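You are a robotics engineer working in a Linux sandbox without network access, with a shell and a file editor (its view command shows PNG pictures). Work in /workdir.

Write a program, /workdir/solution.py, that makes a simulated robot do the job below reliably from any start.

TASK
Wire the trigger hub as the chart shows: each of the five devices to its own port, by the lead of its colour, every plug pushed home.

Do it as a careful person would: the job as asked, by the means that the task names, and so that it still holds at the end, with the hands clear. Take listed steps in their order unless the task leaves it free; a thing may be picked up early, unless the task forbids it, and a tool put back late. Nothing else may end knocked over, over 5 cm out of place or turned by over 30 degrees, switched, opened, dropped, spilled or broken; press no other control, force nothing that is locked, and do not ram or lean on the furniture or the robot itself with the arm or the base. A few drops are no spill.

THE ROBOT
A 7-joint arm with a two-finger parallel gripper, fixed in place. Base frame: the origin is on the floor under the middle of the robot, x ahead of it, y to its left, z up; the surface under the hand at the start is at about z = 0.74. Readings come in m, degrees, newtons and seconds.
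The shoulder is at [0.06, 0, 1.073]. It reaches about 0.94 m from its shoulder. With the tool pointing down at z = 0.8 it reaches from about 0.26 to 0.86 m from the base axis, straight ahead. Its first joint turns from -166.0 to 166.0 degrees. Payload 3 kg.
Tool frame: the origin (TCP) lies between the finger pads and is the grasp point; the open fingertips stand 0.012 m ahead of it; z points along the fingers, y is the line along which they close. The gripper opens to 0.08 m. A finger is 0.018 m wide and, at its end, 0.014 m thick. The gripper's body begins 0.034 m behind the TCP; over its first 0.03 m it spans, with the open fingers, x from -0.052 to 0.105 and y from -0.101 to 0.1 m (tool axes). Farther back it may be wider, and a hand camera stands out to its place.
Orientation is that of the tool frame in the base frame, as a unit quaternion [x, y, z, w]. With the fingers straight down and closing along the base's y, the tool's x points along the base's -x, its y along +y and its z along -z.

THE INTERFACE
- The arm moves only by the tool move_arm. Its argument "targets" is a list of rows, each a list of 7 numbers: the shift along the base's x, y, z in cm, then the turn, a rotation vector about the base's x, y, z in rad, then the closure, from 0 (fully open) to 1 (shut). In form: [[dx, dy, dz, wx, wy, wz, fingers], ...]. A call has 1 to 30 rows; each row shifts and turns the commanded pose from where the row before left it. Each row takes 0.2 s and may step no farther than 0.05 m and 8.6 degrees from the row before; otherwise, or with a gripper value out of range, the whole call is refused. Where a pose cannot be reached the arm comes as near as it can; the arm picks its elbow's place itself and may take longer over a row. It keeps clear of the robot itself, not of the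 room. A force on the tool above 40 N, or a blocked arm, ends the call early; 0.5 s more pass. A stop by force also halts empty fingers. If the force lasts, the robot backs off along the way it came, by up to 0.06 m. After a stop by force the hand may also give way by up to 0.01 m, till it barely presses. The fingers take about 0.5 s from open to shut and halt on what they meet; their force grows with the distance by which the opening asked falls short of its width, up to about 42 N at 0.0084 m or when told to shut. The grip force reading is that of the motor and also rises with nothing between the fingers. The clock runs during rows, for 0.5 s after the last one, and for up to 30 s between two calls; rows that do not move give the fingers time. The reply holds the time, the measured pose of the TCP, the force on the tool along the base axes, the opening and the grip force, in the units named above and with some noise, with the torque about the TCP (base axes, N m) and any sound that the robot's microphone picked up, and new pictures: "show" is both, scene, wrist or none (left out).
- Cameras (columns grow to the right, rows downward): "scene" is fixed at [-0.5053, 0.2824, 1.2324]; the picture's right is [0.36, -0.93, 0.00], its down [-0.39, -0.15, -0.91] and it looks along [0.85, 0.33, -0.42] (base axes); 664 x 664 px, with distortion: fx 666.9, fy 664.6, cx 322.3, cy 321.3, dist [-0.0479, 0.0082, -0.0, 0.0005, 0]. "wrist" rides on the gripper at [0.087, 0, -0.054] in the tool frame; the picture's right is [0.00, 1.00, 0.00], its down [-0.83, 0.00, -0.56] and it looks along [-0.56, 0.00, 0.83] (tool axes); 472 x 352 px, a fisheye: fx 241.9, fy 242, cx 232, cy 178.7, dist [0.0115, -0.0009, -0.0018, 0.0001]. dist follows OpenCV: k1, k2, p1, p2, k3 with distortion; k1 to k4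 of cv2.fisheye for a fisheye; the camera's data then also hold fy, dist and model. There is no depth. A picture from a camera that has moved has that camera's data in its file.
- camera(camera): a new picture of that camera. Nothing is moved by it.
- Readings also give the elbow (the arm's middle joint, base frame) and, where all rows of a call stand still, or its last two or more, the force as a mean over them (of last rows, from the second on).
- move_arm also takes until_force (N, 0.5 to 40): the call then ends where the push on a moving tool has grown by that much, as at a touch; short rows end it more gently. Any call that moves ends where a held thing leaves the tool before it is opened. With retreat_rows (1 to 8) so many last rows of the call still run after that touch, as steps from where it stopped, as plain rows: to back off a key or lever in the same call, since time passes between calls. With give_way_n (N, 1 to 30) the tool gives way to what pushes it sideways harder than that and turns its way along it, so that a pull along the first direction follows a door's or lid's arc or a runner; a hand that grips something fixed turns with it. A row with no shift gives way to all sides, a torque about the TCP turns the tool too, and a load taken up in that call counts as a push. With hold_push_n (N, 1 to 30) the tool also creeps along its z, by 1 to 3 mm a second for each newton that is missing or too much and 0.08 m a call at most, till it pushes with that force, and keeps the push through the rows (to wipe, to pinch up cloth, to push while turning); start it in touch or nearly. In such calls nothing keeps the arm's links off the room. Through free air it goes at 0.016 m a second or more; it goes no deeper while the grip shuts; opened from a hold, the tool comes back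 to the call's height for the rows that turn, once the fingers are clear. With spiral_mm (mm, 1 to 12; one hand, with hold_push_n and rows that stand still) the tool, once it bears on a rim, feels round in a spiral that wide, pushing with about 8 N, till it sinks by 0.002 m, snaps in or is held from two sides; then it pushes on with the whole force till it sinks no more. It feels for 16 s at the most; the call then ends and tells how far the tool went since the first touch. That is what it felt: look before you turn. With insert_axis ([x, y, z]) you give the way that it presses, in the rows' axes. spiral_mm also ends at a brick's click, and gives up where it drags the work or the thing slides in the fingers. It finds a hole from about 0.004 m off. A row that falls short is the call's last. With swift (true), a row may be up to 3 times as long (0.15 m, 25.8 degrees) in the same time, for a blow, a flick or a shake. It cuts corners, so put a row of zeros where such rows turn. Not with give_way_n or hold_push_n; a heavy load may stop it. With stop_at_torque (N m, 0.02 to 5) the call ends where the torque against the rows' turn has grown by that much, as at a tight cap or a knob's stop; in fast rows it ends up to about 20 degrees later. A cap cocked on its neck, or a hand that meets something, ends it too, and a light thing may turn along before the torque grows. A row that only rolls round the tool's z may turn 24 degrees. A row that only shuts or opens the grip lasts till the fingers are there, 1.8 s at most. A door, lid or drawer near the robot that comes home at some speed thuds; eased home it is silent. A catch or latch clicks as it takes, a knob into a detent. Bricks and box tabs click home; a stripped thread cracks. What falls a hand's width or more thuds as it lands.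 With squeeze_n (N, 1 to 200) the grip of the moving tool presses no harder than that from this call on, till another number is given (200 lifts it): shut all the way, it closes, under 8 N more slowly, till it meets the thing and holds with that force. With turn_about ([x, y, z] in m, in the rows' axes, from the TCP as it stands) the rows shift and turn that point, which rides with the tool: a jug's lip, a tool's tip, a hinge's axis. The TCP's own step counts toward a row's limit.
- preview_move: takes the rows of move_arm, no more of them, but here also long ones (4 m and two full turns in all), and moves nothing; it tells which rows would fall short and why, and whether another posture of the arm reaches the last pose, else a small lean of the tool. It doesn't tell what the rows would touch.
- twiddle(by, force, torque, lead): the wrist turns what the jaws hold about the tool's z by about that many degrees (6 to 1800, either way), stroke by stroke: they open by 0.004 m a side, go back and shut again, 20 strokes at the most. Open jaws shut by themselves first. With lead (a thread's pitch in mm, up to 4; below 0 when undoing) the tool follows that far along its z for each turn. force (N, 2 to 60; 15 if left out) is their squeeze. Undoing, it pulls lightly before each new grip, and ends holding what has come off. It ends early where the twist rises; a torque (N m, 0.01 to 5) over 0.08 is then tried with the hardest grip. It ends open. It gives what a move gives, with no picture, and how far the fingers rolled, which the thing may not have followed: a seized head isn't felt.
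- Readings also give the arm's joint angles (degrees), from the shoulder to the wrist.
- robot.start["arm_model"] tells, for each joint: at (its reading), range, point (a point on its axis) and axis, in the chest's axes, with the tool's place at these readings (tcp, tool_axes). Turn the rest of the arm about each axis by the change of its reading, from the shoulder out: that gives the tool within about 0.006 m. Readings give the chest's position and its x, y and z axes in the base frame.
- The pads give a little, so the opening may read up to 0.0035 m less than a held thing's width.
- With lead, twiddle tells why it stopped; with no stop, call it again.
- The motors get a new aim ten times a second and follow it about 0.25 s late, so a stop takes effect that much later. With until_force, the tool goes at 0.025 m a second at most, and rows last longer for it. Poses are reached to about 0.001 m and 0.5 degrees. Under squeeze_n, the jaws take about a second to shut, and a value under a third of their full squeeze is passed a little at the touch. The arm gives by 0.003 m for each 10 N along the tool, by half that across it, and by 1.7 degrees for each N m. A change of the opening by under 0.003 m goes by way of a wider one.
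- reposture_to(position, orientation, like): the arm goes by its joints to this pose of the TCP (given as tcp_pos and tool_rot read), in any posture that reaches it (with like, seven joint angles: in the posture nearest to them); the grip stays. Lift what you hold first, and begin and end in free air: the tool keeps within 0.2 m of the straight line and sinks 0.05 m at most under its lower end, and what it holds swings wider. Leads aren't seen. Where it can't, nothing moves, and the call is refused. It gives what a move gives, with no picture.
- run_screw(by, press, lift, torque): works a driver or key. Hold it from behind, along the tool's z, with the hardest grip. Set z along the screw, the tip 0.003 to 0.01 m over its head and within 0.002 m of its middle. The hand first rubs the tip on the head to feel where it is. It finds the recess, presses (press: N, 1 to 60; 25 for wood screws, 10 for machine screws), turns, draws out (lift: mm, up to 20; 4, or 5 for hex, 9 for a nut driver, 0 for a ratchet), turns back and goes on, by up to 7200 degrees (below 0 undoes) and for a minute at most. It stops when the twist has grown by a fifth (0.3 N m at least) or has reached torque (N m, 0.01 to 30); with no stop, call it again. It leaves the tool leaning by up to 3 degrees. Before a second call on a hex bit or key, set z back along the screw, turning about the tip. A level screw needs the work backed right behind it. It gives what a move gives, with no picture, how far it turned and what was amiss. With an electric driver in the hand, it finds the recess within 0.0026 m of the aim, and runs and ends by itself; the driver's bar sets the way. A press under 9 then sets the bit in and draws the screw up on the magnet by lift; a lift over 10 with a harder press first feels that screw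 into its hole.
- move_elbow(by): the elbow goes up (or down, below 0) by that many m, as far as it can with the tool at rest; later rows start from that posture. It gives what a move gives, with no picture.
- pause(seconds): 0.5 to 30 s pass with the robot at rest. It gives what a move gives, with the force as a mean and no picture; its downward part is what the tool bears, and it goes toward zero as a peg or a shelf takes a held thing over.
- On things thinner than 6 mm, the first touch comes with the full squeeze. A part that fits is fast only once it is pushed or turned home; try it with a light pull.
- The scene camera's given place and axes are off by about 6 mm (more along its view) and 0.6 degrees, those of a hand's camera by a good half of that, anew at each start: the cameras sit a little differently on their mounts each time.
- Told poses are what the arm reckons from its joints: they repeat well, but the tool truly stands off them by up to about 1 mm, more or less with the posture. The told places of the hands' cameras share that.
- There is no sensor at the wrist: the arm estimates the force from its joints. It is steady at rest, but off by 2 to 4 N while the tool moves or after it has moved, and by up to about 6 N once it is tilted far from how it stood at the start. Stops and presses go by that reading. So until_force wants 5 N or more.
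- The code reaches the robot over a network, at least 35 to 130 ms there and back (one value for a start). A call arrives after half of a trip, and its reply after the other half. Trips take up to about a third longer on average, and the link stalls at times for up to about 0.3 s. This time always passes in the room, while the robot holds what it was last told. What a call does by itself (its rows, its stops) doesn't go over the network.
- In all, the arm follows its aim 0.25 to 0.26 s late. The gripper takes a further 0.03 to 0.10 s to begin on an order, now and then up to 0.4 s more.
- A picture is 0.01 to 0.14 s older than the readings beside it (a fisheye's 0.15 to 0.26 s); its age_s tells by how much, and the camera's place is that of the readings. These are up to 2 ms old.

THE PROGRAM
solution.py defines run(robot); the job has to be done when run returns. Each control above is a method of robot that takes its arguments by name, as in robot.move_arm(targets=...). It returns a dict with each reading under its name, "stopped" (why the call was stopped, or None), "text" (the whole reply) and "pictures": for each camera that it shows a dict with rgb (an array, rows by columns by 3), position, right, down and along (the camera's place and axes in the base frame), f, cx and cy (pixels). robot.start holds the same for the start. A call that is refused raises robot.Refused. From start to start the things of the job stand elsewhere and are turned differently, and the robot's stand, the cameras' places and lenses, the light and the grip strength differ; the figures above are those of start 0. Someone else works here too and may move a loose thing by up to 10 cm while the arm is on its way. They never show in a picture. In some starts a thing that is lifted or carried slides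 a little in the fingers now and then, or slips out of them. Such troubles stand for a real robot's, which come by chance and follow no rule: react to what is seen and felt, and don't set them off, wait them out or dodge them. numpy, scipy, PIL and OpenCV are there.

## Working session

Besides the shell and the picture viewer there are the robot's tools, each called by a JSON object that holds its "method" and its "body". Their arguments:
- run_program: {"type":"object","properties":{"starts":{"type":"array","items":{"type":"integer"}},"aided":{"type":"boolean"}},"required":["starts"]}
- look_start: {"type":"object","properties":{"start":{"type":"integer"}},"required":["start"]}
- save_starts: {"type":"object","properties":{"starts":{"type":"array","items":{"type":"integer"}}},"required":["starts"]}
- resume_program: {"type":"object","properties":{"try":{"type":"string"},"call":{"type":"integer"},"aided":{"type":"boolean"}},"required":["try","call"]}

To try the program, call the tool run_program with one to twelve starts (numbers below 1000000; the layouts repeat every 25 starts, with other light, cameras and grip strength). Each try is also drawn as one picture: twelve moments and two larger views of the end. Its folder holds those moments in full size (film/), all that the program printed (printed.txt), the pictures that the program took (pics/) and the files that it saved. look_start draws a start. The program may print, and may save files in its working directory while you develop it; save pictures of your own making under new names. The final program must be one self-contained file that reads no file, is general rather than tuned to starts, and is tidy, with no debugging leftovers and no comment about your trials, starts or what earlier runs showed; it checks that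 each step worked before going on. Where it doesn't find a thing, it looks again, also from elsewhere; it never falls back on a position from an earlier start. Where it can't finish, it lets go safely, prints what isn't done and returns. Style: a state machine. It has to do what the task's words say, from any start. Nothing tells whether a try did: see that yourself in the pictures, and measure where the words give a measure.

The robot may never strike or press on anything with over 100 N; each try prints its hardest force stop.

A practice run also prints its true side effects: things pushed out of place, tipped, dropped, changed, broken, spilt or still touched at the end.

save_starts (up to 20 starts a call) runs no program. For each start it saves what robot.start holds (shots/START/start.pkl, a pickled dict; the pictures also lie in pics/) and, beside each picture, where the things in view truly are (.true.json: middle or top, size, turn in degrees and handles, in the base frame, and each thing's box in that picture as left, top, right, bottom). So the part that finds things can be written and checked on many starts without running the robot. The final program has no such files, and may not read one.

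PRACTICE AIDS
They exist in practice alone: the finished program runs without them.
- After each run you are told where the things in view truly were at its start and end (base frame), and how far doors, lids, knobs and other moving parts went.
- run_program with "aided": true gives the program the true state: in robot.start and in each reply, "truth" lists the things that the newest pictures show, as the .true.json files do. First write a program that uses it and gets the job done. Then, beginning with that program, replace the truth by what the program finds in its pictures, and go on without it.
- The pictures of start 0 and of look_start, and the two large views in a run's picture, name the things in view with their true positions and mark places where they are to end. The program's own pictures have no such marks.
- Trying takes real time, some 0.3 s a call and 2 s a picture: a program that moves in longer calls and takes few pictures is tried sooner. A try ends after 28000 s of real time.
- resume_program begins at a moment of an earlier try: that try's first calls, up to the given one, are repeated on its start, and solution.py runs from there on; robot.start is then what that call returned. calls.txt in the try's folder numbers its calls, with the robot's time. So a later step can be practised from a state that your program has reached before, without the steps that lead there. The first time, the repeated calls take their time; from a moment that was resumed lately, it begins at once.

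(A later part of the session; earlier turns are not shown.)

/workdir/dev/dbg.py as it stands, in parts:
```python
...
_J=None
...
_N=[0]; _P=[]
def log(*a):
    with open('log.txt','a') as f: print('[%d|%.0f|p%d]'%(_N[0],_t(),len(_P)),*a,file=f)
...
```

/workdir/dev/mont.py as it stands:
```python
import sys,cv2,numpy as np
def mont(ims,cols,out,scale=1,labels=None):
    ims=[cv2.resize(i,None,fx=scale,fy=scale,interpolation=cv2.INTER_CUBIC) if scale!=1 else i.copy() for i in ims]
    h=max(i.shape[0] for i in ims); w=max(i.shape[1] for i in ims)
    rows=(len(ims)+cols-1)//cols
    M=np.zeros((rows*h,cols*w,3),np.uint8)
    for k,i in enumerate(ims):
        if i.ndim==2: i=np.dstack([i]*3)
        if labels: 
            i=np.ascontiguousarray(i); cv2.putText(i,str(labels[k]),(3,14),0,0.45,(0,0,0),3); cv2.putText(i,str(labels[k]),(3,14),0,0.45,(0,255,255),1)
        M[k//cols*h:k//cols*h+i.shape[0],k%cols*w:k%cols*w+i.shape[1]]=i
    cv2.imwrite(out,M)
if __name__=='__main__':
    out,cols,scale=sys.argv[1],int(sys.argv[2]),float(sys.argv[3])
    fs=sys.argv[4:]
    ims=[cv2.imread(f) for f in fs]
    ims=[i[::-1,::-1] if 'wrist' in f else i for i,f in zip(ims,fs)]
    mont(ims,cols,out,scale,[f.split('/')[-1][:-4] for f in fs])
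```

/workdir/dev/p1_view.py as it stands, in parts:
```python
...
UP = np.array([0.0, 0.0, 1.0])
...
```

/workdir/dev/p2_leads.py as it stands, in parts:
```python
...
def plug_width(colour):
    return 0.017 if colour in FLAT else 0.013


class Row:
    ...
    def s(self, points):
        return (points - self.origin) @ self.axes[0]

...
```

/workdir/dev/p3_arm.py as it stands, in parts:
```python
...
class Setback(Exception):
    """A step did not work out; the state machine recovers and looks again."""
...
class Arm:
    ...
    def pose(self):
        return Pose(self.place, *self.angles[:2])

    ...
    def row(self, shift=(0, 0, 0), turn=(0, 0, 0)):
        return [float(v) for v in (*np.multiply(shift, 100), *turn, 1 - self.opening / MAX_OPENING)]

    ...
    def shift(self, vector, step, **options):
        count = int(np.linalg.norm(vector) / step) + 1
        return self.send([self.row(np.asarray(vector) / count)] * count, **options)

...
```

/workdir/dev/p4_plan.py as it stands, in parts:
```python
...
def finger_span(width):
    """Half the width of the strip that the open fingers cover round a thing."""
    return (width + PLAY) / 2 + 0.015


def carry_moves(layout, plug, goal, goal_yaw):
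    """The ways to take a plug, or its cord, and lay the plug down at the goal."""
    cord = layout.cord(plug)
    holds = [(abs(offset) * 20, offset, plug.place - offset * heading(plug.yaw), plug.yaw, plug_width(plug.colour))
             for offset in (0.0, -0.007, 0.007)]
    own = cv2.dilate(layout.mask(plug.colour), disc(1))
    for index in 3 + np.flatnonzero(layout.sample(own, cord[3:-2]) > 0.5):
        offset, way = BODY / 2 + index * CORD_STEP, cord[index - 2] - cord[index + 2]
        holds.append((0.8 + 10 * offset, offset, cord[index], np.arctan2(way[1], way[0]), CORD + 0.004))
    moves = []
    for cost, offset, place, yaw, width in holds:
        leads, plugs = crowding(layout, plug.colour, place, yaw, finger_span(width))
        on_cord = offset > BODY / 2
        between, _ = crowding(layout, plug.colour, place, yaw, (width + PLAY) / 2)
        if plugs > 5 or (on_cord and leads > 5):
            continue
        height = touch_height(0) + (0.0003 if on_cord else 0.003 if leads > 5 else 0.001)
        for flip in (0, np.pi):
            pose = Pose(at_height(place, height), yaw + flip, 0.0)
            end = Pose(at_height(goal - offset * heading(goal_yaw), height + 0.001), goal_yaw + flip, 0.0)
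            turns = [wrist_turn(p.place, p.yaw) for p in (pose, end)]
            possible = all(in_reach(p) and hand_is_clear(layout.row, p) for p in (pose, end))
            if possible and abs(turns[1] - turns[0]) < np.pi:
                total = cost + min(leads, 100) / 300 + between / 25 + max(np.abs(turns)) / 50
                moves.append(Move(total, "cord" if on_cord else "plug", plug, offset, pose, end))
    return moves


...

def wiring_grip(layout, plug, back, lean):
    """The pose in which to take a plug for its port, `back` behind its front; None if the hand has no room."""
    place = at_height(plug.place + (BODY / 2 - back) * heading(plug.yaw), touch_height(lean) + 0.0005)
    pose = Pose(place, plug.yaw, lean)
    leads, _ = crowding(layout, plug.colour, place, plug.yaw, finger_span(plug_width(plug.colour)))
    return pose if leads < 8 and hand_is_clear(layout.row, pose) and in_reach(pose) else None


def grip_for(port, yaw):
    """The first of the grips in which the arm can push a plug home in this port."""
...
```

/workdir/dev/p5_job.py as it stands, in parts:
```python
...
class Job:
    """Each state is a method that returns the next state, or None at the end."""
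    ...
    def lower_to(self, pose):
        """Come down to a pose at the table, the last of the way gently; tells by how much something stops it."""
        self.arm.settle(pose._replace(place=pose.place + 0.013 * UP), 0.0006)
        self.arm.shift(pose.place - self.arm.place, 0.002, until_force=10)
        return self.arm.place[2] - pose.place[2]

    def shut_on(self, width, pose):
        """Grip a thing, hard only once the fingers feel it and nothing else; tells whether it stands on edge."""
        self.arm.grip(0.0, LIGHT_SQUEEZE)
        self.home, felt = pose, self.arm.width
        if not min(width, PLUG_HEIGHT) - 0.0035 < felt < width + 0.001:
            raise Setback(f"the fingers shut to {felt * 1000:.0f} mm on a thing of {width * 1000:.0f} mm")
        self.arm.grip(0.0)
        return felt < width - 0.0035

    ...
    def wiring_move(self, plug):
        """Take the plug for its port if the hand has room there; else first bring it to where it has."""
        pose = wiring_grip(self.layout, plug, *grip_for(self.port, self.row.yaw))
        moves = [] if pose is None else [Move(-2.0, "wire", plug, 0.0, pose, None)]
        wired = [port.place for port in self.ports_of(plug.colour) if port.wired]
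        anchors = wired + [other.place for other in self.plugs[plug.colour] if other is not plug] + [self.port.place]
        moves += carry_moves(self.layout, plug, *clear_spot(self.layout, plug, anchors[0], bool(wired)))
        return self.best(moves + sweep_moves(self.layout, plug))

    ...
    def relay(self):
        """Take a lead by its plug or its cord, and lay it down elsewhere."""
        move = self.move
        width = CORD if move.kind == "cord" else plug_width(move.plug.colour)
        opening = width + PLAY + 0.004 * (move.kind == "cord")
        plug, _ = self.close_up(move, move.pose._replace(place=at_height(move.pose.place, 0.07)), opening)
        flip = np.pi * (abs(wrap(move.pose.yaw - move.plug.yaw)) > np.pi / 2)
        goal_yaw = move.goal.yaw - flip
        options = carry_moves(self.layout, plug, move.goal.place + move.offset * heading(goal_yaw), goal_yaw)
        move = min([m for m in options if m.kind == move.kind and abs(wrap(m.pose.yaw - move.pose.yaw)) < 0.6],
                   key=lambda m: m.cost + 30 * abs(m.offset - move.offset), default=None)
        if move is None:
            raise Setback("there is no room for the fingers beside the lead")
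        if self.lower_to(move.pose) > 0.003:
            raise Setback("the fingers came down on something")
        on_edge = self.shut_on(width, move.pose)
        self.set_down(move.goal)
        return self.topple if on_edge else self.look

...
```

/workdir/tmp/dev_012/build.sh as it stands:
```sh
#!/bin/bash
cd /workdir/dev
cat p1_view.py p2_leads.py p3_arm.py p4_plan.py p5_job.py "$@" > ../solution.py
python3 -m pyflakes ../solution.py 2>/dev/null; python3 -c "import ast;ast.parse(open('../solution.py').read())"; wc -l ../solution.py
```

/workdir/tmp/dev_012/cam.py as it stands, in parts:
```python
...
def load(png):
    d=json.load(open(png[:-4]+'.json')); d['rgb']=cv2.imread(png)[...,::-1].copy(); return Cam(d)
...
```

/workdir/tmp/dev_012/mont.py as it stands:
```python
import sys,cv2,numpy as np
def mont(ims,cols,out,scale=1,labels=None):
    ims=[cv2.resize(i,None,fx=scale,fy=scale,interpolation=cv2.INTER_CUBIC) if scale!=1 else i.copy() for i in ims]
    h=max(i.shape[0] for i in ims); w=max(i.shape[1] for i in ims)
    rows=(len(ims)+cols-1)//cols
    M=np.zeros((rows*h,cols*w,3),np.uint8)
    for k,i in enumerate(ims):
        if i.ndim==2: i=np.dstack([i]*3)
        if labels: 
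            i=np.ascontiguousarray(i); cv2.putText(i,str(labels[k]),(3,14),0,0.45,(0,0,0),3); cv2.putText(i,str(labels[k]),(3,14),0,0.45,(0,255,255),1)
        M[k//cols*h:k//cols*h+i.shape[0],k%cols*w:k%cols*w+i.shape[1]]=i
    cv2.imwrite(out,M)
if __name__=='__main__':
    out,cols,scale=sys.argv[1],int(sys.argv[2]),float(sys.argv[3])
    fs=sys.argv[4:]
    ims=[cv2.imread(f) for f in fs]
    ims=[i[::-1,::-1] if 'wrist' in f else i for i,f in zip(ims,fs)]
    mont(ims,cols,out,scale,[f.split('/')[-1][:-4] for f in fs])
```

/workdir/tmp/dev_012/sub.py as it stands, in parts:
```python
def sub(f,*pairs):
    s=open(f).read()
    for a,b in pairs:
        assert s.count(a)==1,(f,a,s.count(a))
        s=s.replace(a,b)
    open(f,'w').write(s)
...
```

```bash
cd /workdir/runs/028_start404 && ls pics | head -4 && ls pics | wc -l && python3 - <<'EOF'
import json,glob
fs=sorted(glob.glob('pics/*wrist*.json'))
d=json.load(open(fs[5])); print({k:(v if not isinstance(v,list) else v[:3]) for k,v in d.items()})
import numpy as np
out=[]
for i,f in enumerate(fs):
    d=json.load(open(f)); p=d['position']
    if p[2]<0.9 and p[1]<0.66: out.append('%s(%.2f,%.2f,%.2f)'%(f[5:8],*p))
print(' '.join(out))
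EOF
cat /workdir/dev/pics.py
```

```text
000_scene.json
000_scene.png
000_wrist.json
000_wrist.png
308
{'position': [-0.0948, 0.505, 0.914], 'right': [-1.0, -0.0013, 0.0025], 'down': [0.0009, 0.6901, 0.7238], 'along': [-0.0027, 0.7238, -0.69], 'f': 241.9, 'cx': 232.0, 'cy': 178.7, 'fy': 242.0, 'dist': [0.0115, -0.0009, -0.0018], 'model': 'fisheye', 'age_s': 0.18}
008(0.04,0.55,0.86) 010(0.23,0.55,0.86) 019(0.46,0.57,0.81) 022(0.38,0.57,0.81) 024(0.31,0.57,0.81) 027(0.22,0.57,0.81) 029(0.18,0.57,0.81) 031(0.13,0.57,0.81) 034(0.09,0.57,0.81) 036(0.05,0.57,0.80) 038(-0.05,0.57,0.81) 041(-0.15,0.57,0.81) 050(0.11,0.44,0.87) 053(0.11,0.44,0.87) 055(0.34,0.49,0.86) 074(0.15,0.48,0.86) 093(-0.01,0.49,0.86) 112(0.31,0.56,0.86) 134(0.51,0.58,0.86) 150(0.15,0.55,0.86) 166(0.30,0.56,0.87) 168(-0.13,0.57,0.85) 184(-0.04,0.60,0.86) 200(0.28,0.64,0.86) 218(-0.04,0.57,0.85) 233(0.38,0.56,0.85) 248(0.46,0.57,0.86) 264(0.29,0.57,0.86) 266(0.27,0.57,0.80) 277(0.30,0.51,0.86) 295(0.04,0.56,0.86) 297(0.07,0.56,0.80) 305(0.13,0.51,0.85) 324(0.17,0.51,0.86) 335(0.17,0.50,0.86) 346(0.17,0.51,0.86) 356(0.31,0.51,0.86) 372(0.29,0.51,0.86) 387(0.21,0.53,0.86) 389(0.18,0.53,0.80) 399(0.09,0.52,0.85) 417(-0.12,0.49,0.86) 420(-0.09,0.48,0.80) 430(-0.16,0.52,0.85) 448(0.38,0.47,0.86) 450(0.36,0.47,0.80) 457(0.46,0.52,0.86) 476(0.23,0.49,0.86) 478(0.25,0.50,0.80) 488(0.18,0.52,0.85) 505(0.17,0.43,0.86) 507(0.15,0.43,0.80) 515(0.05,0.52,0.86) 532(-0.13,0.45,0.86) 534(-0.11,0.45,0.80) 545(-0.05,0.52,0.85) 565(0.38,0.39,0.86) 567(0.36,0.40,0.80) 574(0.38,0.52,0.85) 600(0.19,0.45,0.86) 602(0.20,0.47,0.80) 612(0.22,0.52,0.85)
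# usage: pics.py run cols scale idx...   (idx = p-number of the log)
import sys,glob,cv2
from mont import mont
def files(run): return sorted(glob.glob(f'/workdir/runs/{run}/pics/*_wrist.png'),key=lambda f:int(f.split('/')[-1].split('_')[0]))
if __name__=='__main__':
    fs=files(sys.argv[1]); idx=[]
    for a in sys.argv[4:]:
        idx+=list(range(int(a.split('-')[0]),int(a.split('-')[-1])+1))
    mont([cv2.imread(fs[i])[::-1,::-1] for i in idx],int(sys.argv[2]),'/workdir/tmp/m.png',float(sys.argv[3]),['p%d %s'%(i,fs[i].split('/')[-1][:-10]) for i in idx])
```

```bash
cd /workdir/dev && python3 - <<'EOF'
import cv2,glob
from mont import mont
R='/workdir/runs/028_start404/pics/'
fs=sorted(glob.glob(R+'*_wrist.png'))
sel=[f for f in fs if 320<=int(f.split('/')[-1][:3])<=390]
print([f.split('/')[-1][:3] for f in sel])
keep=['324','346','356','372','387']
sel=[f for f in sel if f.split('/')[-1][:3] in keep]+[[f for f in sel if int(f.split('/')[-1][:3])>356][0]]
mont([cv2.imread(f)[::-1,::-1] for f in sel],3,'/workdir/tmp/m.png',1.0,[f.split('/')[-1][:3] for f in sel])
EOF
sed -n '300,350p' /workdir/runs/028_start404/calls.txt | awk '{printf "%s:%s ",$1,$2}'
```

```text
['320', '322', '324', '331', '333', '335', '341', '343', '346', '352', '354', '356', '368', '370', '372', '383', '385', '387', '389']
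300:538.5 301:539.9 302:540.9 303:542.8 304:545.7 305:548.5 306:550.1 307:553.2 308:554.0 309:558.5 310:559.3 311:560.8 312:561.6 313:563.7 314:564.7 315:565.8 316:567.0 317:568.4 318:570.1 319:573.0 320:575.8 321:577.5 322:580.3 323:581.1 324:585.8 325:586.6 326:588.1 327:590.1 328:592.2 329:593.3 330:595.1 331:596.2 332:597.8 333:599.0 334:603.3 335:604.1 336:607.2 337:608.0 338:612.7 339:613.5 340:615.2 341:616.1 342:617.1 343:618.0 344:618.8 345:619.6 346:621.7 347:623.3 348:624.3 349:628.4 350:629.2 
```

View /workdir/tmp/m.png

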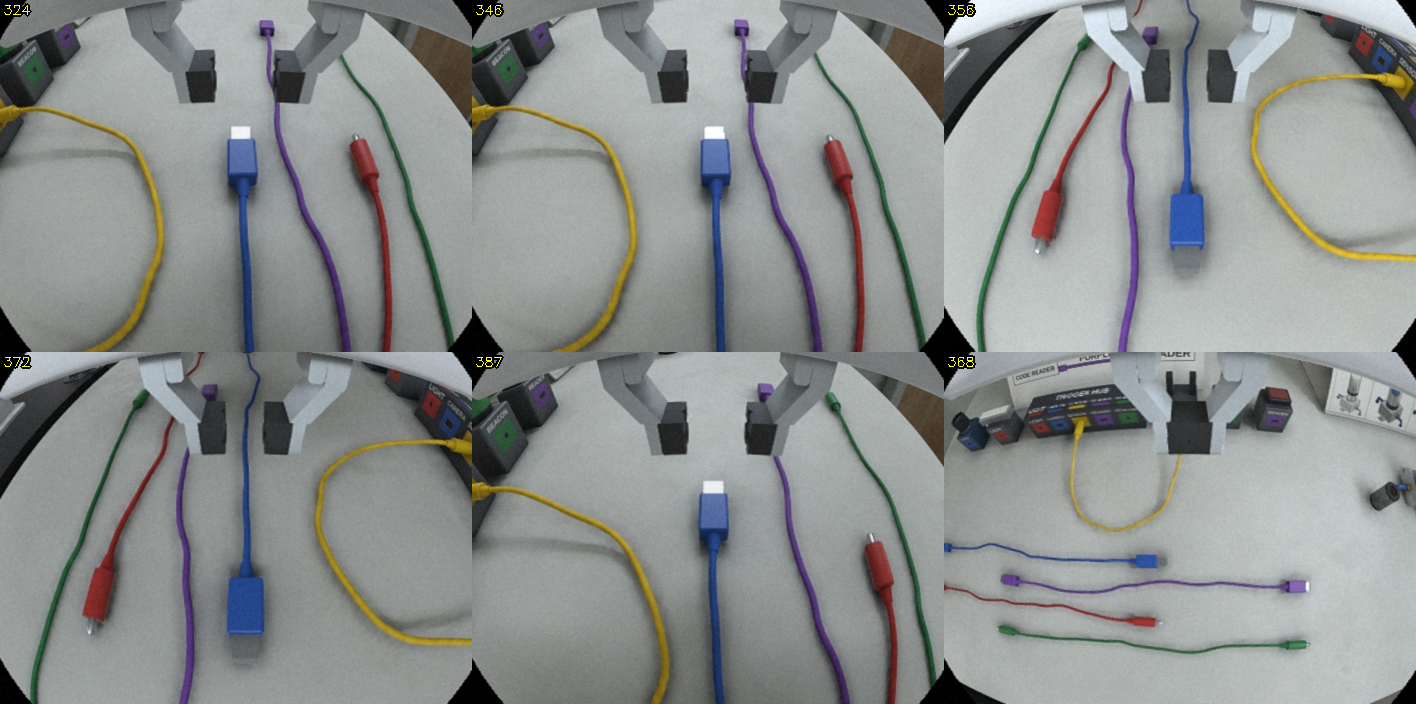

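```bash
cd /workdir/runs/028_start404 && ls pics | grep png | tail -3; tail -3 calls.txt; grep -v move_arm calls.txt | awk '{printf "%s:%s ",$1,$4}'; echo; awk 'NR>1{printf "%d:%.1f ",$1,$2-p} {p=$2}' calls.txt | tr ' ' '\n' | sed -n '295,372p' | tr '\n' ' '
```

```text
655_wrist.png
658_wrist.png
660_wrist.png
602 1064.8 s move_arm
603 1066.0 s move_arm
604 1069.9 s move_arm
1:reposture_to 38:reposture_to 105:reposture_to 284:reposture_to 294:reposture_to 304:reposture_to 319:reposture_to 569:reposture_to 
296:0.9 297:3.0 298:0.9 299:4.6 300:0.9 301:1.4 302:1.0 303:1.9 304:2.9 305:2.8 306:1.6 307:3.1 308:0.8 309:4.5 310:0.8 311:1.5 312:0.8 313:2.1 314:1.0 315:1.1 316:1.2 317:1.4 318:1.7 319:2.9 320:2.8 321:1.7 322:2.8 323:0.8 324:4.7 325:0.8 326:1.5 327:2.0 328:2.1 329:1.1 330:1.8 331:1.1 332:1.6 333:1.2 334:4.3 335:0.8 336:3.1 337:0.8 338:4.7 339:0.8 340:1.7 341:0.9 342:1.0 343:0.9 344:0.8 345:0.8 346:2.1 347:1.6 348:1.0 349:4.1 350:0.8 351:0.9 352:2.3 353:0.8 354:0.8 355:0.9 356:0.8 357:4.9 358:0.9 359:1.6 360:1.2 361:2.7 362:0.8 363:3.3 364:0.8 365:4.4 366:0.9 367:3.6 368:0.9 369:1.8 370:0.9 371:0.9 372:0.8 373:0.8 
```

```bash
cd /workdir && cat > solution.py <<'EOF'
import numpy as np
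def run(robot):
    def show(tag, r):
        print(tag, {k: r[k] for k in ("time_s", "tcp_pos", "force", "wrist_torque", "grip_width", "gripper_force", "stopped")})
        print("   ", [l[:200] for l in r["text"].split("\n") if l.startswith(("stop", "heard"))])
    show("start", robot.start)
    r = robot.move_arm(targets=[[0,0,0,0,0,0,1.0]] * 2, squeeze_n=12, show="both"); show("grip", r)
    r = robot.move_arm(targets=[[0,0,0,0,0,0,1.0]] * 2, squeeze_n=12, show="wrist"); show("grip", r)
    r = robot.move_arm(targets=[[0,0,0.5,0,0,0,1.0]] * 4, show="wrist"); show("lift", r)
EOF
```

```text
(no output)
```

{"method": "resume_program", "body": {"try": "028_start404", "call": 313, "aided": true}}

```text
start 404: the program ran to its end; ended at 568 s after 3 calls; force stops 1, the hardest at 40 N; side effects: lead camera is still touched; picture: runs/030_start404/film.png
truly, at the start (base frame, m): blue lead middle [0.085, 0.636, 0.743]; blue plug middle [-0.131, 0.641, 0.746], turned 89.0 degrees; blue plug middle [0.3, 0.63, 0.746], turned -91.0 degrees; red lead middle [0.097, 0.523, 0.743]; red plug middle [-0.113, 0.488, 0.746], turned 98.0 degrees; red plug middle [0.308, 0.554, 0.746], turned -83.0 degrees; yellow lead middle [0.17, 0.661, 0.743]; yellow plug middle [0.385, 0.645, 0.746], turned -94.0 degrees; yellow plug middle [-0.046, 0.675, 0.746], turned 86.0 degrees; green lead middle [0.049, 0.545, 0.744]; green plug middle [0.258, 0.503, 0.746], turned -102.0 degrees; green plug middle [-0.161, 0.578, 0.746], turned 82.0 degrees; purple lead middle [0.21, 0.584, 0.743]; purple plug middle [0.424, 0.583, 0.746], turned -90.0 degrees; purple plug middle [-0.003, 0.583, 0.746], turned 90.0 degrees; new element middle [0.665, 0.605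, 0.765], turned 0.0 degrees
truly, at the end (base frame, m): blue lead middle [0.049, 0.509, 0.749]; blue plug middle [-0.167, 0.506, 0.746], turned 93.0 degrees; blue plug middle [0.263, 0.506, 0.765], turned -89.0 degrees; red lead middle [0.046, 0.429, 0.743]; red plug middle [-0.167, 0.425, 0.747], turned 94.0 degrees; red plug middle [0.26, 0.425, 0.746], turned -91.0 degrees; yellow lead middle [0.217, 0.608, 0.754]; yellow plug middle [0.305, 0.718, 0.772], turned 0.0 degrees; yellow plug middle [0.135, 0.717, 0.771], turned 0.0 degrees; green lead middle [0.251, 0.389, 0.743]; green plug middle [0.465, 0.385, 0.747], turned -95.0 degrees; green plug middle [0.037, 0.383, 0.746], turned 91.0 degrees; purple lead middle [0.253, 0.469, 0.743]; purple plug middle [0.04, 0.464, 0.746], turned 90.0 degrees; wiring chart middle [0.135, 0.924, 0.873], turned 0.0 degrees
start {'time_s': 563.7, 'tcp_pos': [0.2225, 0.5058, 0.753], 'force': [0.3, 0.2, 3.4], 'wrist_torque': [-0.21, 0.03, 0.25], 'grip_width': 0.0162, 'gripper_force': 0.5, 'stopped': None}
    []
grip {'time_s': 564.7, 'tcp_pos': [0.2224, 0.5057, 0.753], 'force': [-0.2, 0.4, 3.0], 'wrist_torque': [-0.13, -0.09, 0.05], 'grip_width': 0.0099, 'gripper_force': 0.1, 'stopped': 'stopped in row 1: the force on the tool passed its limit at 40 N (the readings are from after the stop); the commanded pose is now the measured one'}
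    ['stops so far: 1, the hardest at 40 N', 'stopped in row 1: the force on the tool passed its limit at 40 N (the readings are from after the stop); the commanded pose is now the measured one']
grip {'time_s': 566.2, 'tcp_pos': [0.2222, 0.5061, 0.7531], 'force': [0.5, 1.3, 0.3], 'wrist_torque': [-0.14, 0.1, 0.32], 'grip_width': 0.0032, 'gripper_force': 12.9, 'stopped': None}
    ['stops so far: 1, the hardest at 40 N']
lift {'time_s': 567.6, 'tcp_pos': [0.2226, 0.506, 0.7733], 'force': [0.3, 1.5, -2.6], 'wrist_torque': [-0.26, 0.15, 0.02], 'grip_width': 0.0032, 'gripper_force': 13.5, 'stopped': None}
    ['stops so far: 1, the hardest at 40 N']
```

```bash
cd /workdir/dev && ls ../runs/030_start404/pics | tail; python3 - <<'EOF'
import cv2,glob
from mont import mont
fs=sorted(glob.glob('/workdir/runs/030_start404/pics/*_wrist.png'))[-3:]
mont([cv2.resize(cv2.imread(f)[::-1,::-1][0:190,120:360],None,fx=2,fy=2,interpolation=cv2.INTER_CUBIC) for f in fs],3,'/workdir/tmp/m.png',1.0,[f.split('/')[-1][:3] for f in fs])
EOF
cd /workdir && cat > solution.py <<'EOF'
import numpy as np
def run(robot):
    def show(tag, r):
        print(tag, r["tcp_pos"], r["force"], r["grip_width"], r["gripper_force"], (r["stopped"] or "")[:70])
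    o = 1 - 0.016 / 0.08
    show("up", robot.move_arm(targets=[[0,0,0.07,0,0,0,o],[0,0,0,0,0,0,o]]))
    show("grip", robot.move_arm(targets=[[0,0,0,0,0,0,1.0]] * 2, squeeze_n=12))
    show("full", robot.move_arm(targets=[[0,0,0,0,0,0,1.0]] * 2, squeeze_n=200))
    show("lift", robot.move_arm(targets=[[0,0,0.5,0,0,0,1.0]] * 4))
EOF
```

```text
361_scene.json
361_scene.png
361_wrist.json
361_wrist.png
362_wrist.json
362_wrist.png
363_wrist.json
363_wrist.png
```

View /workdir/tmp/m.png

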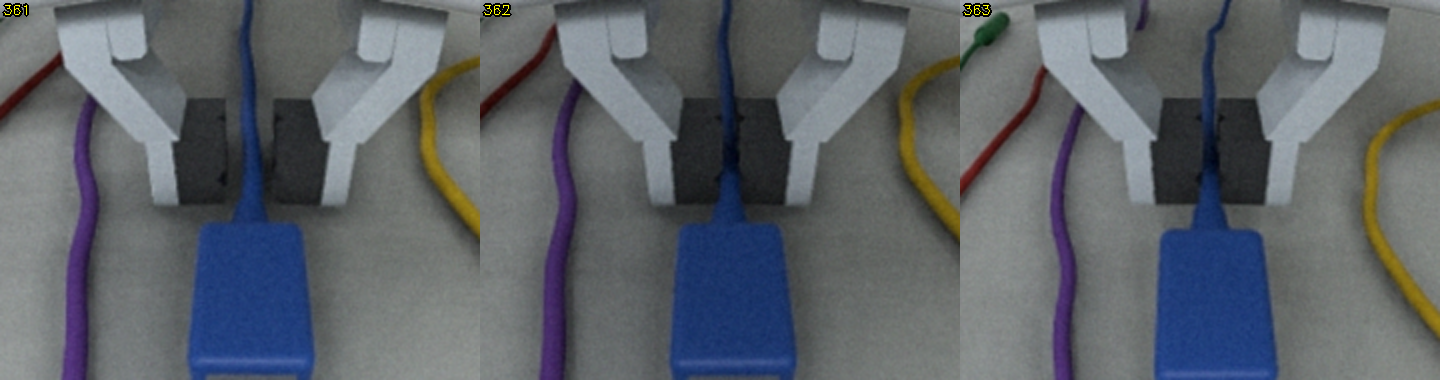

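{"method": "resume_program", "body": {"try": "028_start404", "call": 313, "aided": true}}

```text
start 404: the program ran to its end; ended at 570 s after 4 calls; force stops 0; side effects: lead camera is still touched; picture: runs/031_start404/film.png
truly, at the start (base frame, m): blue lead middle [0.085, 0.636, 0.743]; blue plug middle [-0.131, 0.641, 0.746], turned 89.0 degrees; blue plug middle [0.3, 0.63, 0.746], turned -91.0 degrees; red lead middle [0.097, 0.523, 0.743]; red plug middle [-0.113, 0.488, 0.746], turned 98.0 degrees; red plug middle [0.308, 0.554, 0.746], turned -83.0 degrees; yellow lead middle [0.17, 0.661, 0.743]; yellow plug middle [0.385, 0.645, 0.746], turned -94.0 degrees; yellow plug middle [-0.046, 0.675, 0.746], turned 86.0 degrees; green lead middle [0.049, 0.545, 0.744]; green plug middle [0.258, 0.503, 0.746], turned -102.0 degrees; green plug middle [-0.161, 0.578, 0.746], turned 82.0 degrees; purple lead middle [0.21, 0.584, 0.743]; purple plug middle [0.424, 0.583, 0.746], turned -90.0 degrees; purple plug middle [-0.003, 0.583, 0.746], turned 90.0 degrees; new element middle [0.665, 0.605, 0.765], turned 0.0 degrees
truly, at the end (base frame, m): blue lead middle [0.048, 0.51, 0.749]; blue plug middle [-0.167, 0.506, 0.746], turned 93.0 degrees; blue plug middle [0.263, 0.506, 0.765], turned -88.0 degrees; red lead middle [0.046, 0.429, 0.743]; red plug middle [-0.167, 0.425, 0.747], turned 94.0 degrees; red plug middle [0.26, 0.425, 0.746], turned -91.0 degrees; yellow lead middle [0.217, 0.608, 0.754]; yellow plug middle [0.305, 0.718, 0.772], turned 0.0 degrees; yellow plug middle [0.135, 0.717, 0.771], turned 0.0 degrees; green lead middle [0.251, 0.389, 0.743]; green plug middle [0.465, 0.385, 0.747], turned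 -95.0 degrees; green plug middle [0.037, 0.383, 0.746], turned 91.0 degrees; purple lead middle [0.253, 0.469, 0.743]; purple plug middle [0.04, 0.464, 0.746], turned 90.0 degrees; wiring chart middle [0.135, 0.924, 0.873], turned 0.0 degrees
up [0.2224, 0.5057, 0.7531] [0.1, 1.0, 1.9] 0.0159 0.2 
grip [0.2223, 0.5057, 0.7531] [1.1, 1.4, 1.0] 0.0032 13.9 
full [0.2223, 0.5057, 0.7531] [1.1, 1.5, 0.7] 0.0026 29.9 
lift [0.2224, 0.5061, 0.7733] [0.3, 1.0, -1.5] 0.0026 29.8
```

```bash
cd /workdir && cat > solution.py <<'EOF'
import numpy as np
def run(robot):
    o = 1 - 0.016 / 0.08
    def cyc(tag):
        r0 = robot.move_arm(targets=[[0,0,0,0,0,0,o]] * 3, squeeze_n=200)
        r = robot.move_arm(targets=[[0,0,0,0,0,0,1.0]] * 2, squeeze_n=12)
        print(tag, 'z', r0["tcp_pos"][2], 'Fz', r0["force"][2], '-> z', r["tcp_pos"][2], 'w', r["grip_width"], (r["stopped"] or "")[38:70])
        robot.move_arm(targets=[[0,0,0,0,0,0,o]] * 2, squeeze_n=200)
    z = 0
    for dz in [0, 0, 0, -0.5, 0, -0.5, 0, -0.5, 0, -0.5, 0, 0.5, 0.5, 0.5, 0.5, 0, 0.5, 0, 0.5, 0, 0.5, 0, 0.5]:
        z += dz
        robot.move_arm(targets=[[0,0,dz/10,0,0,0,o]])
        cyc('cmd %+.1f' % z)
EOF
```

```text
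(no output)
```

{"method": "resume_program", "body": {"try": "028_start404", "call": 313, "aided": true}}

```text
start 404: the program ran to its end; ended at 684 s after 92 calls; force stops 3, the hardest at 40 N; side effects: none; picture: runs/032_start404/film.png
truly, at the start (base frame, m): blue lead middle [0.085, 0.636, 0.743]; blue plug middle [-0.131, 0.641, 0.746], turned 89.0 degrees; blue plug middle [0.3, 0.63, 0.746], turned -91.0 degrees; red lead middle [0.097, 0.523, 0.743]; red plug middle [-0.113, 0.488, 0.746], turned 98.0 degrees; red plug middle [0.308, 0.554, 0.746], turned -83.0 degrees; yellow lead middle [0.17, 0.661, 0.743]; yellow plug middle [0.385, 0.645, 0.746], turned -94.0 degrees; yellow plug middle [-0.046, 0.675, 0.746], turned 86.0 degrees; green lead middle [0.049, 0.545, 0.744]; green plug middle [0.258, 0.503, 0.746], turned -102.0 degrees; green plug middle [-0.161, 0.578, 0.746], turned 82.0 degrees; purple lead middle [0.21, 0.584, 0.743]; purple plug middle [0.424, 0.583, 0.746], turned -90.0 degrees; purple plug middle [-0.003, 0.583, 0.746], turned 90.0 degrees; new element middle [0.665, 0.605, 0.765], turned 0.0 degrees
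truly, at the end (base frame, m): blue lead middle [0.047, 0.509, 0.743]; blue plug middle [-0.168, 0.506, 0.746], turned 93.0 degrees; blue plug middle [0.263, 0.506, 0.746], turned -89.0 degrees; red lead middle [0.046, 0.429, 0.743]; red plug middle [-0.167, 0.425, 0.747], turned 94.0 degrees; red plug middle [0.26, 0.425, 0.746], turned -91.0 degrees; yellow lead middle [0.217, 0.608, 0.754]; yellow plug middle [0.305, 0.718, 0.772], turned 0.0 degrees; yellow plug middle [0.135, 0.717, 0.771], turned 0.0 degrees; green lead middle [0.251, 0.389, 0.743]; green plug middle [0.465, 0.385, 0.747], turned -95.0 degrees; green plug middle [0.037, 0.383, 0.746], turned 91.0 degrees; purple lead middle [0.253, 0.469, 0.743]; purple plug middle [0.04, 0.464, 0.746], turned 90.0 degrees; wiring chart middle [0.135, 0.924, 0.873], turned 0.0 degrees
cmd +0.0 z 0.753 Fz 3.9 -> z 0.753 w 0.0032 
cmd +0.0 z 0.753 Fz -0.4 -> z 0.7531 w 0.0032 
cmd +0.0 z 0.7531 Fz -0.7 -> z 0.7531 w 0.0032 
cmd -0.5 z 0.7531 Fz -0.7 -> z 0.753 w 0.0032 
cmd -0.5 z 0.753 Fz -0.2 -> z 0.7528 w 0.0032 
cmd -1.0 z 0.7528 Fz 3.7 -> z 0.7528 w 0.0084 l passed its limit at 40 N (the 
cmd -1.0 z 0.7528 Fz 0.2 -> z 0.7529 w 0.0032 
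cmd -1.5 z 0.7529 Fz 0.1 -> z 0.7529 w 0.0032 
cmd -1.5 z 0.7528 Fz 2.7 -> z 0.7528 w 0.0032 
cmd -2.0 z 0.7529 Fz 3.2 -> z 0.7529 w 0.0032 
cmd -2.0 z 0.7529 Fz 3.7 -> z 0.7532 w 0.0122 l passed its limit at 40 N (the 
cmd -1.5 z 0.7535 Fz -0.3 -> z 0.7535 w 0.0032 
cmd -1.0 z 0.7544 Fz -1.0 -> z 0.7544 w 0.0032 
cmd -0.5 z 0.7544 Fz -1.2 -> z 0.7544 w 0.0032 
cmd +0.0 z 0.7553 Fz -1.3 -> z 0.7553 w 0.0032 
cmd +0.0 z 0.7553 Fz -1.7 -> z 0.7553 w 0.0032 
cmd +0.5 z 0.7553 Fz -1.0 -> z 0.7553 w 0.0032 
cmd +0.5 z 0.7553 Fz -1.2 -> z 0.7553 w 0.0032 
cmd +1.0 z 0.7564 Fz -1.8 -> z 0.7564 w 0.0032 
cmd +1.0 z 0.7564 Fz -1.7 -> z 0.7564 w 0.0032 
cmd +1.5 z 0.7564 Fz -1.5 -> z 0.7564 w 0.0032 
cmd +1.5 z 0.7564 Fz -1.7 -> z 0.7564 w 0.0032 
cmd +2.0 z 0.7573 Fz -1.6 -> z 0.7573 w 0.0035
```

```bash
cd /workdir/dev && python3 - <<'EOF'
from sub import sub
sub('p5_job.py',('''    def shut_on(self, width, pose):
''','''    def skim(self, pose):
        """Like lower_to, but feel for the table and rise just off it, so that the fingers do not rub as they shut."""
        short = self.lower_to(pose._replace(place=pose.place - 0.0018 * UP))
        touch = self.arm.height
        for _ in range(10):
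            self.arm.shift(0.0005 * UP, 0.001)
            if self.arm.height > touch + 0.00025:
                break
        return short

    def shut_on(self, width, pose):
'''),
('''        if self.lower_to(move.pose) > 0.003:
            raise Setback("the fingers came down on something")
        on_edge''','''        descend = self.skim if move.kind == "cord" else self.lower_to
        if descend(move.pose) > 0.003:
            raise Setback("the fingers came down on something")
        on_edge'''),
('pose = wiring_grip(self.layout, plug, *grip_for(self.port, self.row.yaw))','pose = wiring_grip(self.layout, plug, *grip_for(self.port, self.row.yaw), margin=0.0015)'))
sub('p4_plan.py',('0.003 if leads > 5 else 0.001)','0.003 if leads > 5 else 0.0018)'),
('def wiring_grip(layout, plug, back, lean):','def wiring_grip(layout, plug, back, lean, margin=0.0):'),
('plug.yaw, finger_span(plug_width(plug.colour)))','plug.yaw, finger_span(plug_width(plug.colour)) + margin)'))
EOF
cat > fault2.py <<'EOF'


# ======================= prefer cord holds (development only) =======================
_cm=carry_moves
def carry_moves(layout,plug,goal,yaw):
    ms=_cm(layout,plug,goal,yaw)
    if _J.effort[plug.colour]>=3: return ms
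    return [m._replace(cost=m.cost-1.9+10*abs(m.offset-0.07)-10*m.offset+0.5) if m.kind=='cord' else m for m in ms]
_sk=Job.skim
def _skim(self,pose):
    n=_N[0]; r=_sk(self,pose); log('skim short %.1f final h %.4f calls %d'%(r*1000,self.arm.height,_N[0]-n)); return r
Job.skim=_skim
EOF
./build.sh dbg.py fault2.py
```

```text
1472 ../solution.py
```

{"method": "run_program", "body": {"starts": [404,427,431,433], "aided": true}}

```text
start 404: the program ran to its end; ended at 1034 s after 601 calls; force stops 0; side effects: none; picture: runs/033_start404/film.png
truly, at the start (base frame, m): blue lead middle [0.085, 0.636, 0.743]; blue plug middle [-0.131, 0.641, 0.746], turned 89.0 degrees; blue plug middle [0.3, 0.63, 0.746], turned -91.0 degrees; red lead middle [0.097, 0.523, 0.743]; red plug middle [-0.113, 0.488, 0.746], turned 98.0 degrees; red plug middle [0.308, 0.554, 0.746], turned -83.0 degrees; yellow lead middle [0.17, 0.661, 0.743]; yellow plug middle [0.385, 0.645, 0.746], turned -94.0 degrees; yellow plug middle [-0.046, 0.675, 0.746], turned 86.0 degrees; green lead middle [0.049, 0.545, 0.744]; green plug middle [0.258, 0.503, 0.746], turned -102.0 degrees; green plug middle [-0.161, 0.578, 0.746], turned 82.0 degrees; purple lead middle [0.21, 0.584, 0.743]; purple plug middle [0.424, 0.583, 0.746], turned -90.0 degrees; purple plug middle [-0.003, 0.583, 0.746], turned 90.0 degrees; new element middle [0.665, 0.605, 0.765], turned 0.0 degrees
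truly, at the end (base frame, m): blue lead middle [-0.027, 0.62, 0.754]; blue plug middle [-0.155, 0.717, 0.772], turned 1.0 degrees; blue plug middle [0.093, 0.717, 0.771], turned 0.0 degrees; red lead middle [-0.002, 0.604, 0.755]; red plug middle [-0.05, 0.716, 0.772], turned 0.0 degrees; red plug middle [0.051, 0.716, 0.772], turned 0.0 degrees; yellow lead middle [0.217, 0.609, 0.754]; yellow plug middle [0.305, 0.718, 0.772], turned 0.0 degrees; yellow plug middle [0.135, 0.718, 0.772], turned 0.0 degrees; green lead middle [0.306, 0.608, 0.755]; green plug middle [0.38, 0.716, 0.772], turned 0.0 degrees; green plug middle [0.219, 0.716, 0.771], turned 0.0 degrees; purple lead middle [0.318, 0.629, 0.757]; purple plug middle [0.46, 0.715, 0.772], turned 0.0 degrees; purple plug middle [0.177, 0.715, 0.772], turned 0.0 degrees; wiring chart middle [0.135, 0.924, 0.873], turned 0.0 degrees
All five devices are wired to the hub.
time 1033.8 effort {'green': 4, 'red': 4, 'purple': 4, 'blue': 6, 'yellow': 6} setbacks 0

start 427: the program ran to its end; ended at 1030 s after 628 calls; force stops 1, the hardest at 40 N; side effects: none; picture: runs/033_start427/film.png
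truly, at the start (base frame, m): blue lead middle [0.614, -0.104, 0.743]; blue plug middle [0.636, 0.11, 0.746], turned -6.0 degrees; blue plug middle [0.59, -0.319, 0.746], turned 174.0 degrees; red lead middle [0.5, -0.137, 0.743]; red plug middle [0.473, 0.075, 0.746], turned 7.0 degrees; red plug middle [0.527, -0.349, 0.746], turned -173.0 degrees; yellow lead middle [0.61, -0.311, 0.743]; yellow plug middle [0.61, -0.527, 0.746], turned -179.0 degrees; yellow plug middle [0.605, -0.095, 0.746], turned 3.0 degrees; green lead middle [0.445, -0.272, 0.743]; green plug middle [0.493, -0.48, 0.746], turned -167.0 degrees; green plug middle [0.398, -0.063, 0.746], turned 13.0 degrees; purple lead middle [0.559, -0.201, 0.743]; purple plug middle [0.557, -0.414, 0.746], turned 180.0 degrees; purple plug middle [0.559, 0.013, 0.746], turned 0.0 degrees
truly, at the end (base frame, m): blue lead middle [0.57, -0.072, 0.754]; blue plug middle [0.667, 0.055, 0.772], turned -90.0 degrees; blue plug middle [0.667, -0.193, 0.772], turned -90.0 degrees; red lead middle [0.554, -0.097, 0.755]; red plug middle [0.666, -0.05, 0.772], turned -90.0 degrees; red plug middle [0.666, -0.151, 0.772], turned -90.0 degrees; yellow lead middle [0.559, -0.317, 0.753]; yellow plug middle [0.668, -0.405, 0.772], turned -90.0 degrees; yellow plug middle [0.668, -0.235, 0.772], turned -90.0 degrees; green lead middle [0.558, -0.407, 0.755]; green plug middle [0.666, -0.48, 0.772], turned -90.0 degrees; green plug middle [0.666, -0.319, 0.772], turned -90.0 degrees; purple lead middle [0.579, -0.418, 0.756]; purple plug middle [0.665, -0.56, 0.772], turned -90.0 degrees; purple plug middle [0.665, -0.277, 0.772], turned -90.0 degrees; wiring chart middle [0.874, -0.2, 0.873], turned -91.0 degrees
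relay: the fingers came down on something
All five devices are wired to the hub.
time 1029.9 effort {'green': 4, 'red': 4, 'purple': 5, 'yellow': 6, 'blue': 6} setbacks 1

start 431: the program ran to its end; ended at 931 s after 574 calls; force stops 1, the hardest at 40 N; side effects: none; picture: runs/033_start431/film.png
truly, at the start (base frame, m): blue lead middle [0.595, -0.166, 0.743]; blue plug middle [0.583, 0.049, 0.746], turned 2.0 degrees; blue plug middle [0.617, -0.381, 0.746], turned -174.0 degrees; red lead middle [0.529, -0.17, 0.743]; red plug middle [0.533, 0.043, 0.746], turned -5.0 degrees; red plug middle [0.565, -0.379, 0.746], turned -162.0 degrees; yellow lead middle [0.629, -0.157, 0.743]; yellow plug middle [0.638, -0.373, 0.746], turned -175.0 degrees; yellow plug middle [0.627, 0.059, 0.746], turned 0.0 degrees; green lead middle [0.497, -0.336, 0.743]; green plug middle [0.533, -0.546, 0.746], turned -171.0 degrees; green plug middle [0.464, -0.125, 0.746], turned 10.0 degrees; purple lead middle [0.578, -0.348, 0.743]; purple plug middle [0.622, -0.557, 0.746], turned -168.0 degrees; purple plug middle [0.534, -0.14, 0.746], turned 12.0 degrees
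truly, at the end (base frame, m): blue lead middle [0.571, -0.072, 0.754]; blue plug middle [0.667, 0.055, 0.772], turned -90.0 degrees; blue plug middle [0.667, -0.193, 0.772], turned -90.0 degrees; red lead middle [0.554, -0.097, 0.755]; red plug middle [0.666, -0.05, 0.772], turned -90.0 degrees; red plug middle [0.666, -0.151, 0.772], turned -90.0 degrees; yellow lead middle [0.559, -0.316, 0.753]; yellow plug middle [0.668, -0.405, 0.772], turned -90.0 degrees; yellow plug middle [0.668, -0.235, 0.772], turned -90.0 degrees; green lead middle [0.558, -0.407, 0.755]; green plug middle [0.666, -0.48, 0.772], turned -90.0 degrees; green plug middle [0.666, -0.319, 0.772], turned -90.0 degrees; purple lead middle [0.579, -0.417, 0.757]; purple plug middle [0.665, -0.56, 0.772], turned -91.0 degrees; purple plug middle [0.665, -0.277, 0.772], turned -89.0 degrees; wiring chart middle [0.878, -0.21, 0.873], turned -90.0 degrees
All five devices are wired to the hub.
time 931.2 effort {'green': 4, 'red': 4, 'purple': 4, 'blue': 5, 'yellow': 5} setbacks 0

start 433: the program ran to its end; ended at 1083 s after 670 calls; force stops 0; side effects: none; picture: runs/033_start433/film.png
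truly, at the start (base frame, m): blue lead middle [0.608, 0.034, 0.744]; blue plug middle [0.626, 0.249, 0.746], turned -7.0 degrees; blue plug middle [0.596, -0.182, 0.746], turned 177.0 degrees; red lead middle [0.508, -0.02, 0.743]; red plug middle [0.507, 0.193, 0.746], turned 0.0 degrees; red plug middle [0.508, -0.234, 0.746], turned -180.0 degrees; yellow lead middle [0.586, -0.121, 0.743]; yellow plug middle [0.541, -0.333, 0.746], turned 169.0 degrees; yellow plug middle [0.627, 0.09, 0.746], turned -11.0 degrees; green lead middle [0.431, -0.094, 0.743]; green plug middle [0.435, -0.308, 0.746], turned -179.0 degrees; green plug middle [0.426, 0.12, 0.746], turned 1.0 degrees; purple lead middle [0.563, -0.108, 0.744]; purple plug middle [0.591, -0.32, 0.746], turned -175.0 degrees; purple plug middle [0.53, 0.102, 0.746], turned 8.0 degrees
truly, at the end (base frame, m): blue lead middle [0.57, 0.127, 0.754]; blue plug middle [0.667, 0.254, 0.772], turned -89.0 degrees; blue plug middle [0.667, 0.007, 0.772], turned -90.0 degrees; red lead middle [0.554, 0.101, 0.756]; red plug middle [0.666, 0.15, 0.772], turned -90.0 degrees; red plug middle [0.666, 0.049, 0.772], turned -90.0 degrees; yellow lead middle [0.559, -0.116, 0.753]; yellow plug middle [0.668, -0.205, 0.772], turned -90.0 degrees; yellow plug middle [0.668, -0.035, 0.771], turned -91.0 degrees; green lead middle [0.557, -0.207, 0.755]; green plug middle [0.665, -0.28, 0.772], turned -90.0 degrees; green plug middle [0.666, -0.119, 0.772], turned -90.0 degrees; purple lead middle [0.58, -0.22, 0.757]; purple plug middle [0.665, -0.36, 0.772], turned -90.0 degrees; purple plug middle [0.665, -0.077, 0.772], turned -90.0 degrees; wiring chart middle [0.874, -0.009, 0.873], turned -91.0 degrees
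relay: the fingers came down on something
All five devices are wired to the hub.
time 1082.9 effort {'green': 4, 'red': 5, 'purple': 5, 'blue': 5, 'yellow': 5} setbacks 1
```

```bash
cd /workdir/runs && grep -h "skim short" 033_*/log.txt | awk '{printf "%s/%s/%s  ",$4,$7,$9}'; echo; for r in 033_*; do grep -B5 -A2 "passed its limit\|RAISED" $r/log.txt | grep -v "fit \[" | sed -e 's/ q \[.*//' -e 's/(the readings.*//' | cut -c1-200; echo; done; grep -h -A1 "skim short" 033_*/log.txt | grep squeeze | awk '{print $(NF-1)}' | sort | uniq -c
```

```text
1.9/0.0140/7  1.9/0.0141/7  1.9/0.0140/7  1.8/0.0140/8  2.1/0.0135/5  2.0/0.0140/8  1.9/0.0142/11  1.9/0.0140/9  2.0/0.0144/9  1.2/0.0134/7  1.3/0.0134/6  1.2/0.0134/6  1.3/0.0135/5  9.3/0.0218/6  1.2/0.0133/9  1.2/0.0134/6  1.3/0.0135/5  1.3/0.0135/5  1.1/0.0133/8  1.4/0.0137/10  1.3/0.0136/7  0.9/0.0133/8  1.3/0.0134/7  1.3/0.0134/8  1.3/0.0136/10  1.0/0.0132/4  1.1/0.0134/7  1.0/0.0132/5  1.2/0.0133/9  1.2/0.0136/6  5.8/0.0183/5  1.3/0.0134/7  1.1/0.0137/8  1.4/0.0138/8  1.4/0.0138/7  1.3/0.0135/7  1.5/0.0137/9  1.6/0.0136/9  1.4/0.0137/8  1.5/0.0135/7  1.4/0.0136/8  

[82|130|p25]    send {'squeeze_n': 12} (0.241,0.198) h=0.0133 F [ 1.6 -0.5  0.5] w 0.0034 []
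[86|136|p25]    send {'until_force': 8} (0.240,0.305) h=0.0145 F [ 1.4 -0.5  1.2] w 0.0024 []
[91|148|p27]    straighten [-66.9, 20.8, 28.4, 103.8, -21.6, 72.6, -29.7] -> [-39.0, 18.7, -2.8, 104.1, -11.2, 70.7, -36.7] 2.2s [-0.  0. -0.]
[91|148|p27] choose -> relay ('cord', 'red', '0.070', '(-0.020,0.202)', '-56', '(-0.056,0.305)', '-0.57')
[96|156|p28]    send {'until_force': 10} (-0.018,0.201) h=0.0124 F [ 1.9 -0.8  0.6] w 0.016 ['stopped in row 7: the force on the tool passed its limit at 40 N 
[98|157|p28] skim short 1.3 final h 0.0135 calls 5
[99|159|p28]    send {'squeeze_n': 12} (-0.018,0.201) h=0.0134 F [ 1.9 -0.9 -1.2] w 0.0034 []
--
[108|175|p30] lanes {'green': 0.345, 'red': 0.305, 'purple': 0.265}
[108|175|p30] choose -> relay ('cord', 'purple', '0.070', '(-0.111,0.121)', '85', '(-0.270,0.265)', '-0.57')
[114|185|p31]    send {'until_force': 10} (-0.111,0.120) h=0.0204 F [2.8 0.2 2.1] w 0.016 ["stopped in row 6: the force on the tool changed by as much as was asked; the commanded pose now lies on the 
[116|186|p31] skim short 9.3 final h 0.0218 calls 6
[116|186|p31] relay RAISED Setback('the fingers came down on something')
[123|200|p33] choose -> relay ('cord', 'purple', '0.054', '(-0.127,0.124)', '-91', '(-0.286,0.265)', '-0.41')

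[172|265|p40]    send {'until_force': 8} (0.252,0.074) h=0.0159 F [-1.9  0.2 -1.9] w 0.0 []
[173|268|p40]    send {'until_force': 15} (0.253,0.135) h=0.0161 F [-1.5 -0.4  0.1] w 0.0 []
[178|276|p42] choose -> relay ('cord', 'blue', '0.070', '(0.217,0.136)', '101', '(0.240,0.225)', '-0.58')
[182|285|p43]    send {'until_force': 10} (0.217,0.135) h=0.0121 F [-0.2  1.1 -0.6] w 0.016 ['stopped in row 7: the force on the tool passed its limit at 40 N 
[184|286|p43] skim short 1.0 final h 0.0132 calls 4
[185|288|p43]    send {'squeeze_n': 12} (0.217,0.136) h=0.0132 F [-0.   0.7 -1.1] w 0.0032 []

[75|120|p24] lanes {'green': 0.345, 'red': 0.305}
[75|120|p24] choose -> relay ('cord', 'red', '0.062', '(0.167,0.172)', '90', '(0.248,0.305)', '-0.51')
[79|128|p25]    send {'until_force': 10} (0.167,0.172) h=0.0169 F [ 0.4 -1.2  1.2] w 0.016 ["stopped in row 7: the force on the tool changed by as much as was asked; the commanded pose now lies on the
[82|131|p25] skim short 5.8 final h 0.0183 calls 5
[82|131|p25] relay RAISED Setback('the fingers came down on something')
[89|144|p27] choose -> relay ('cord', 'red', '0.046', '(0.183,0.172)', '89', '(0.264,0.305)', '-0.35')

      1 0.0031
      9 0.0032
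     18 0.0034
      9 0.0035
      2 0.0036
```

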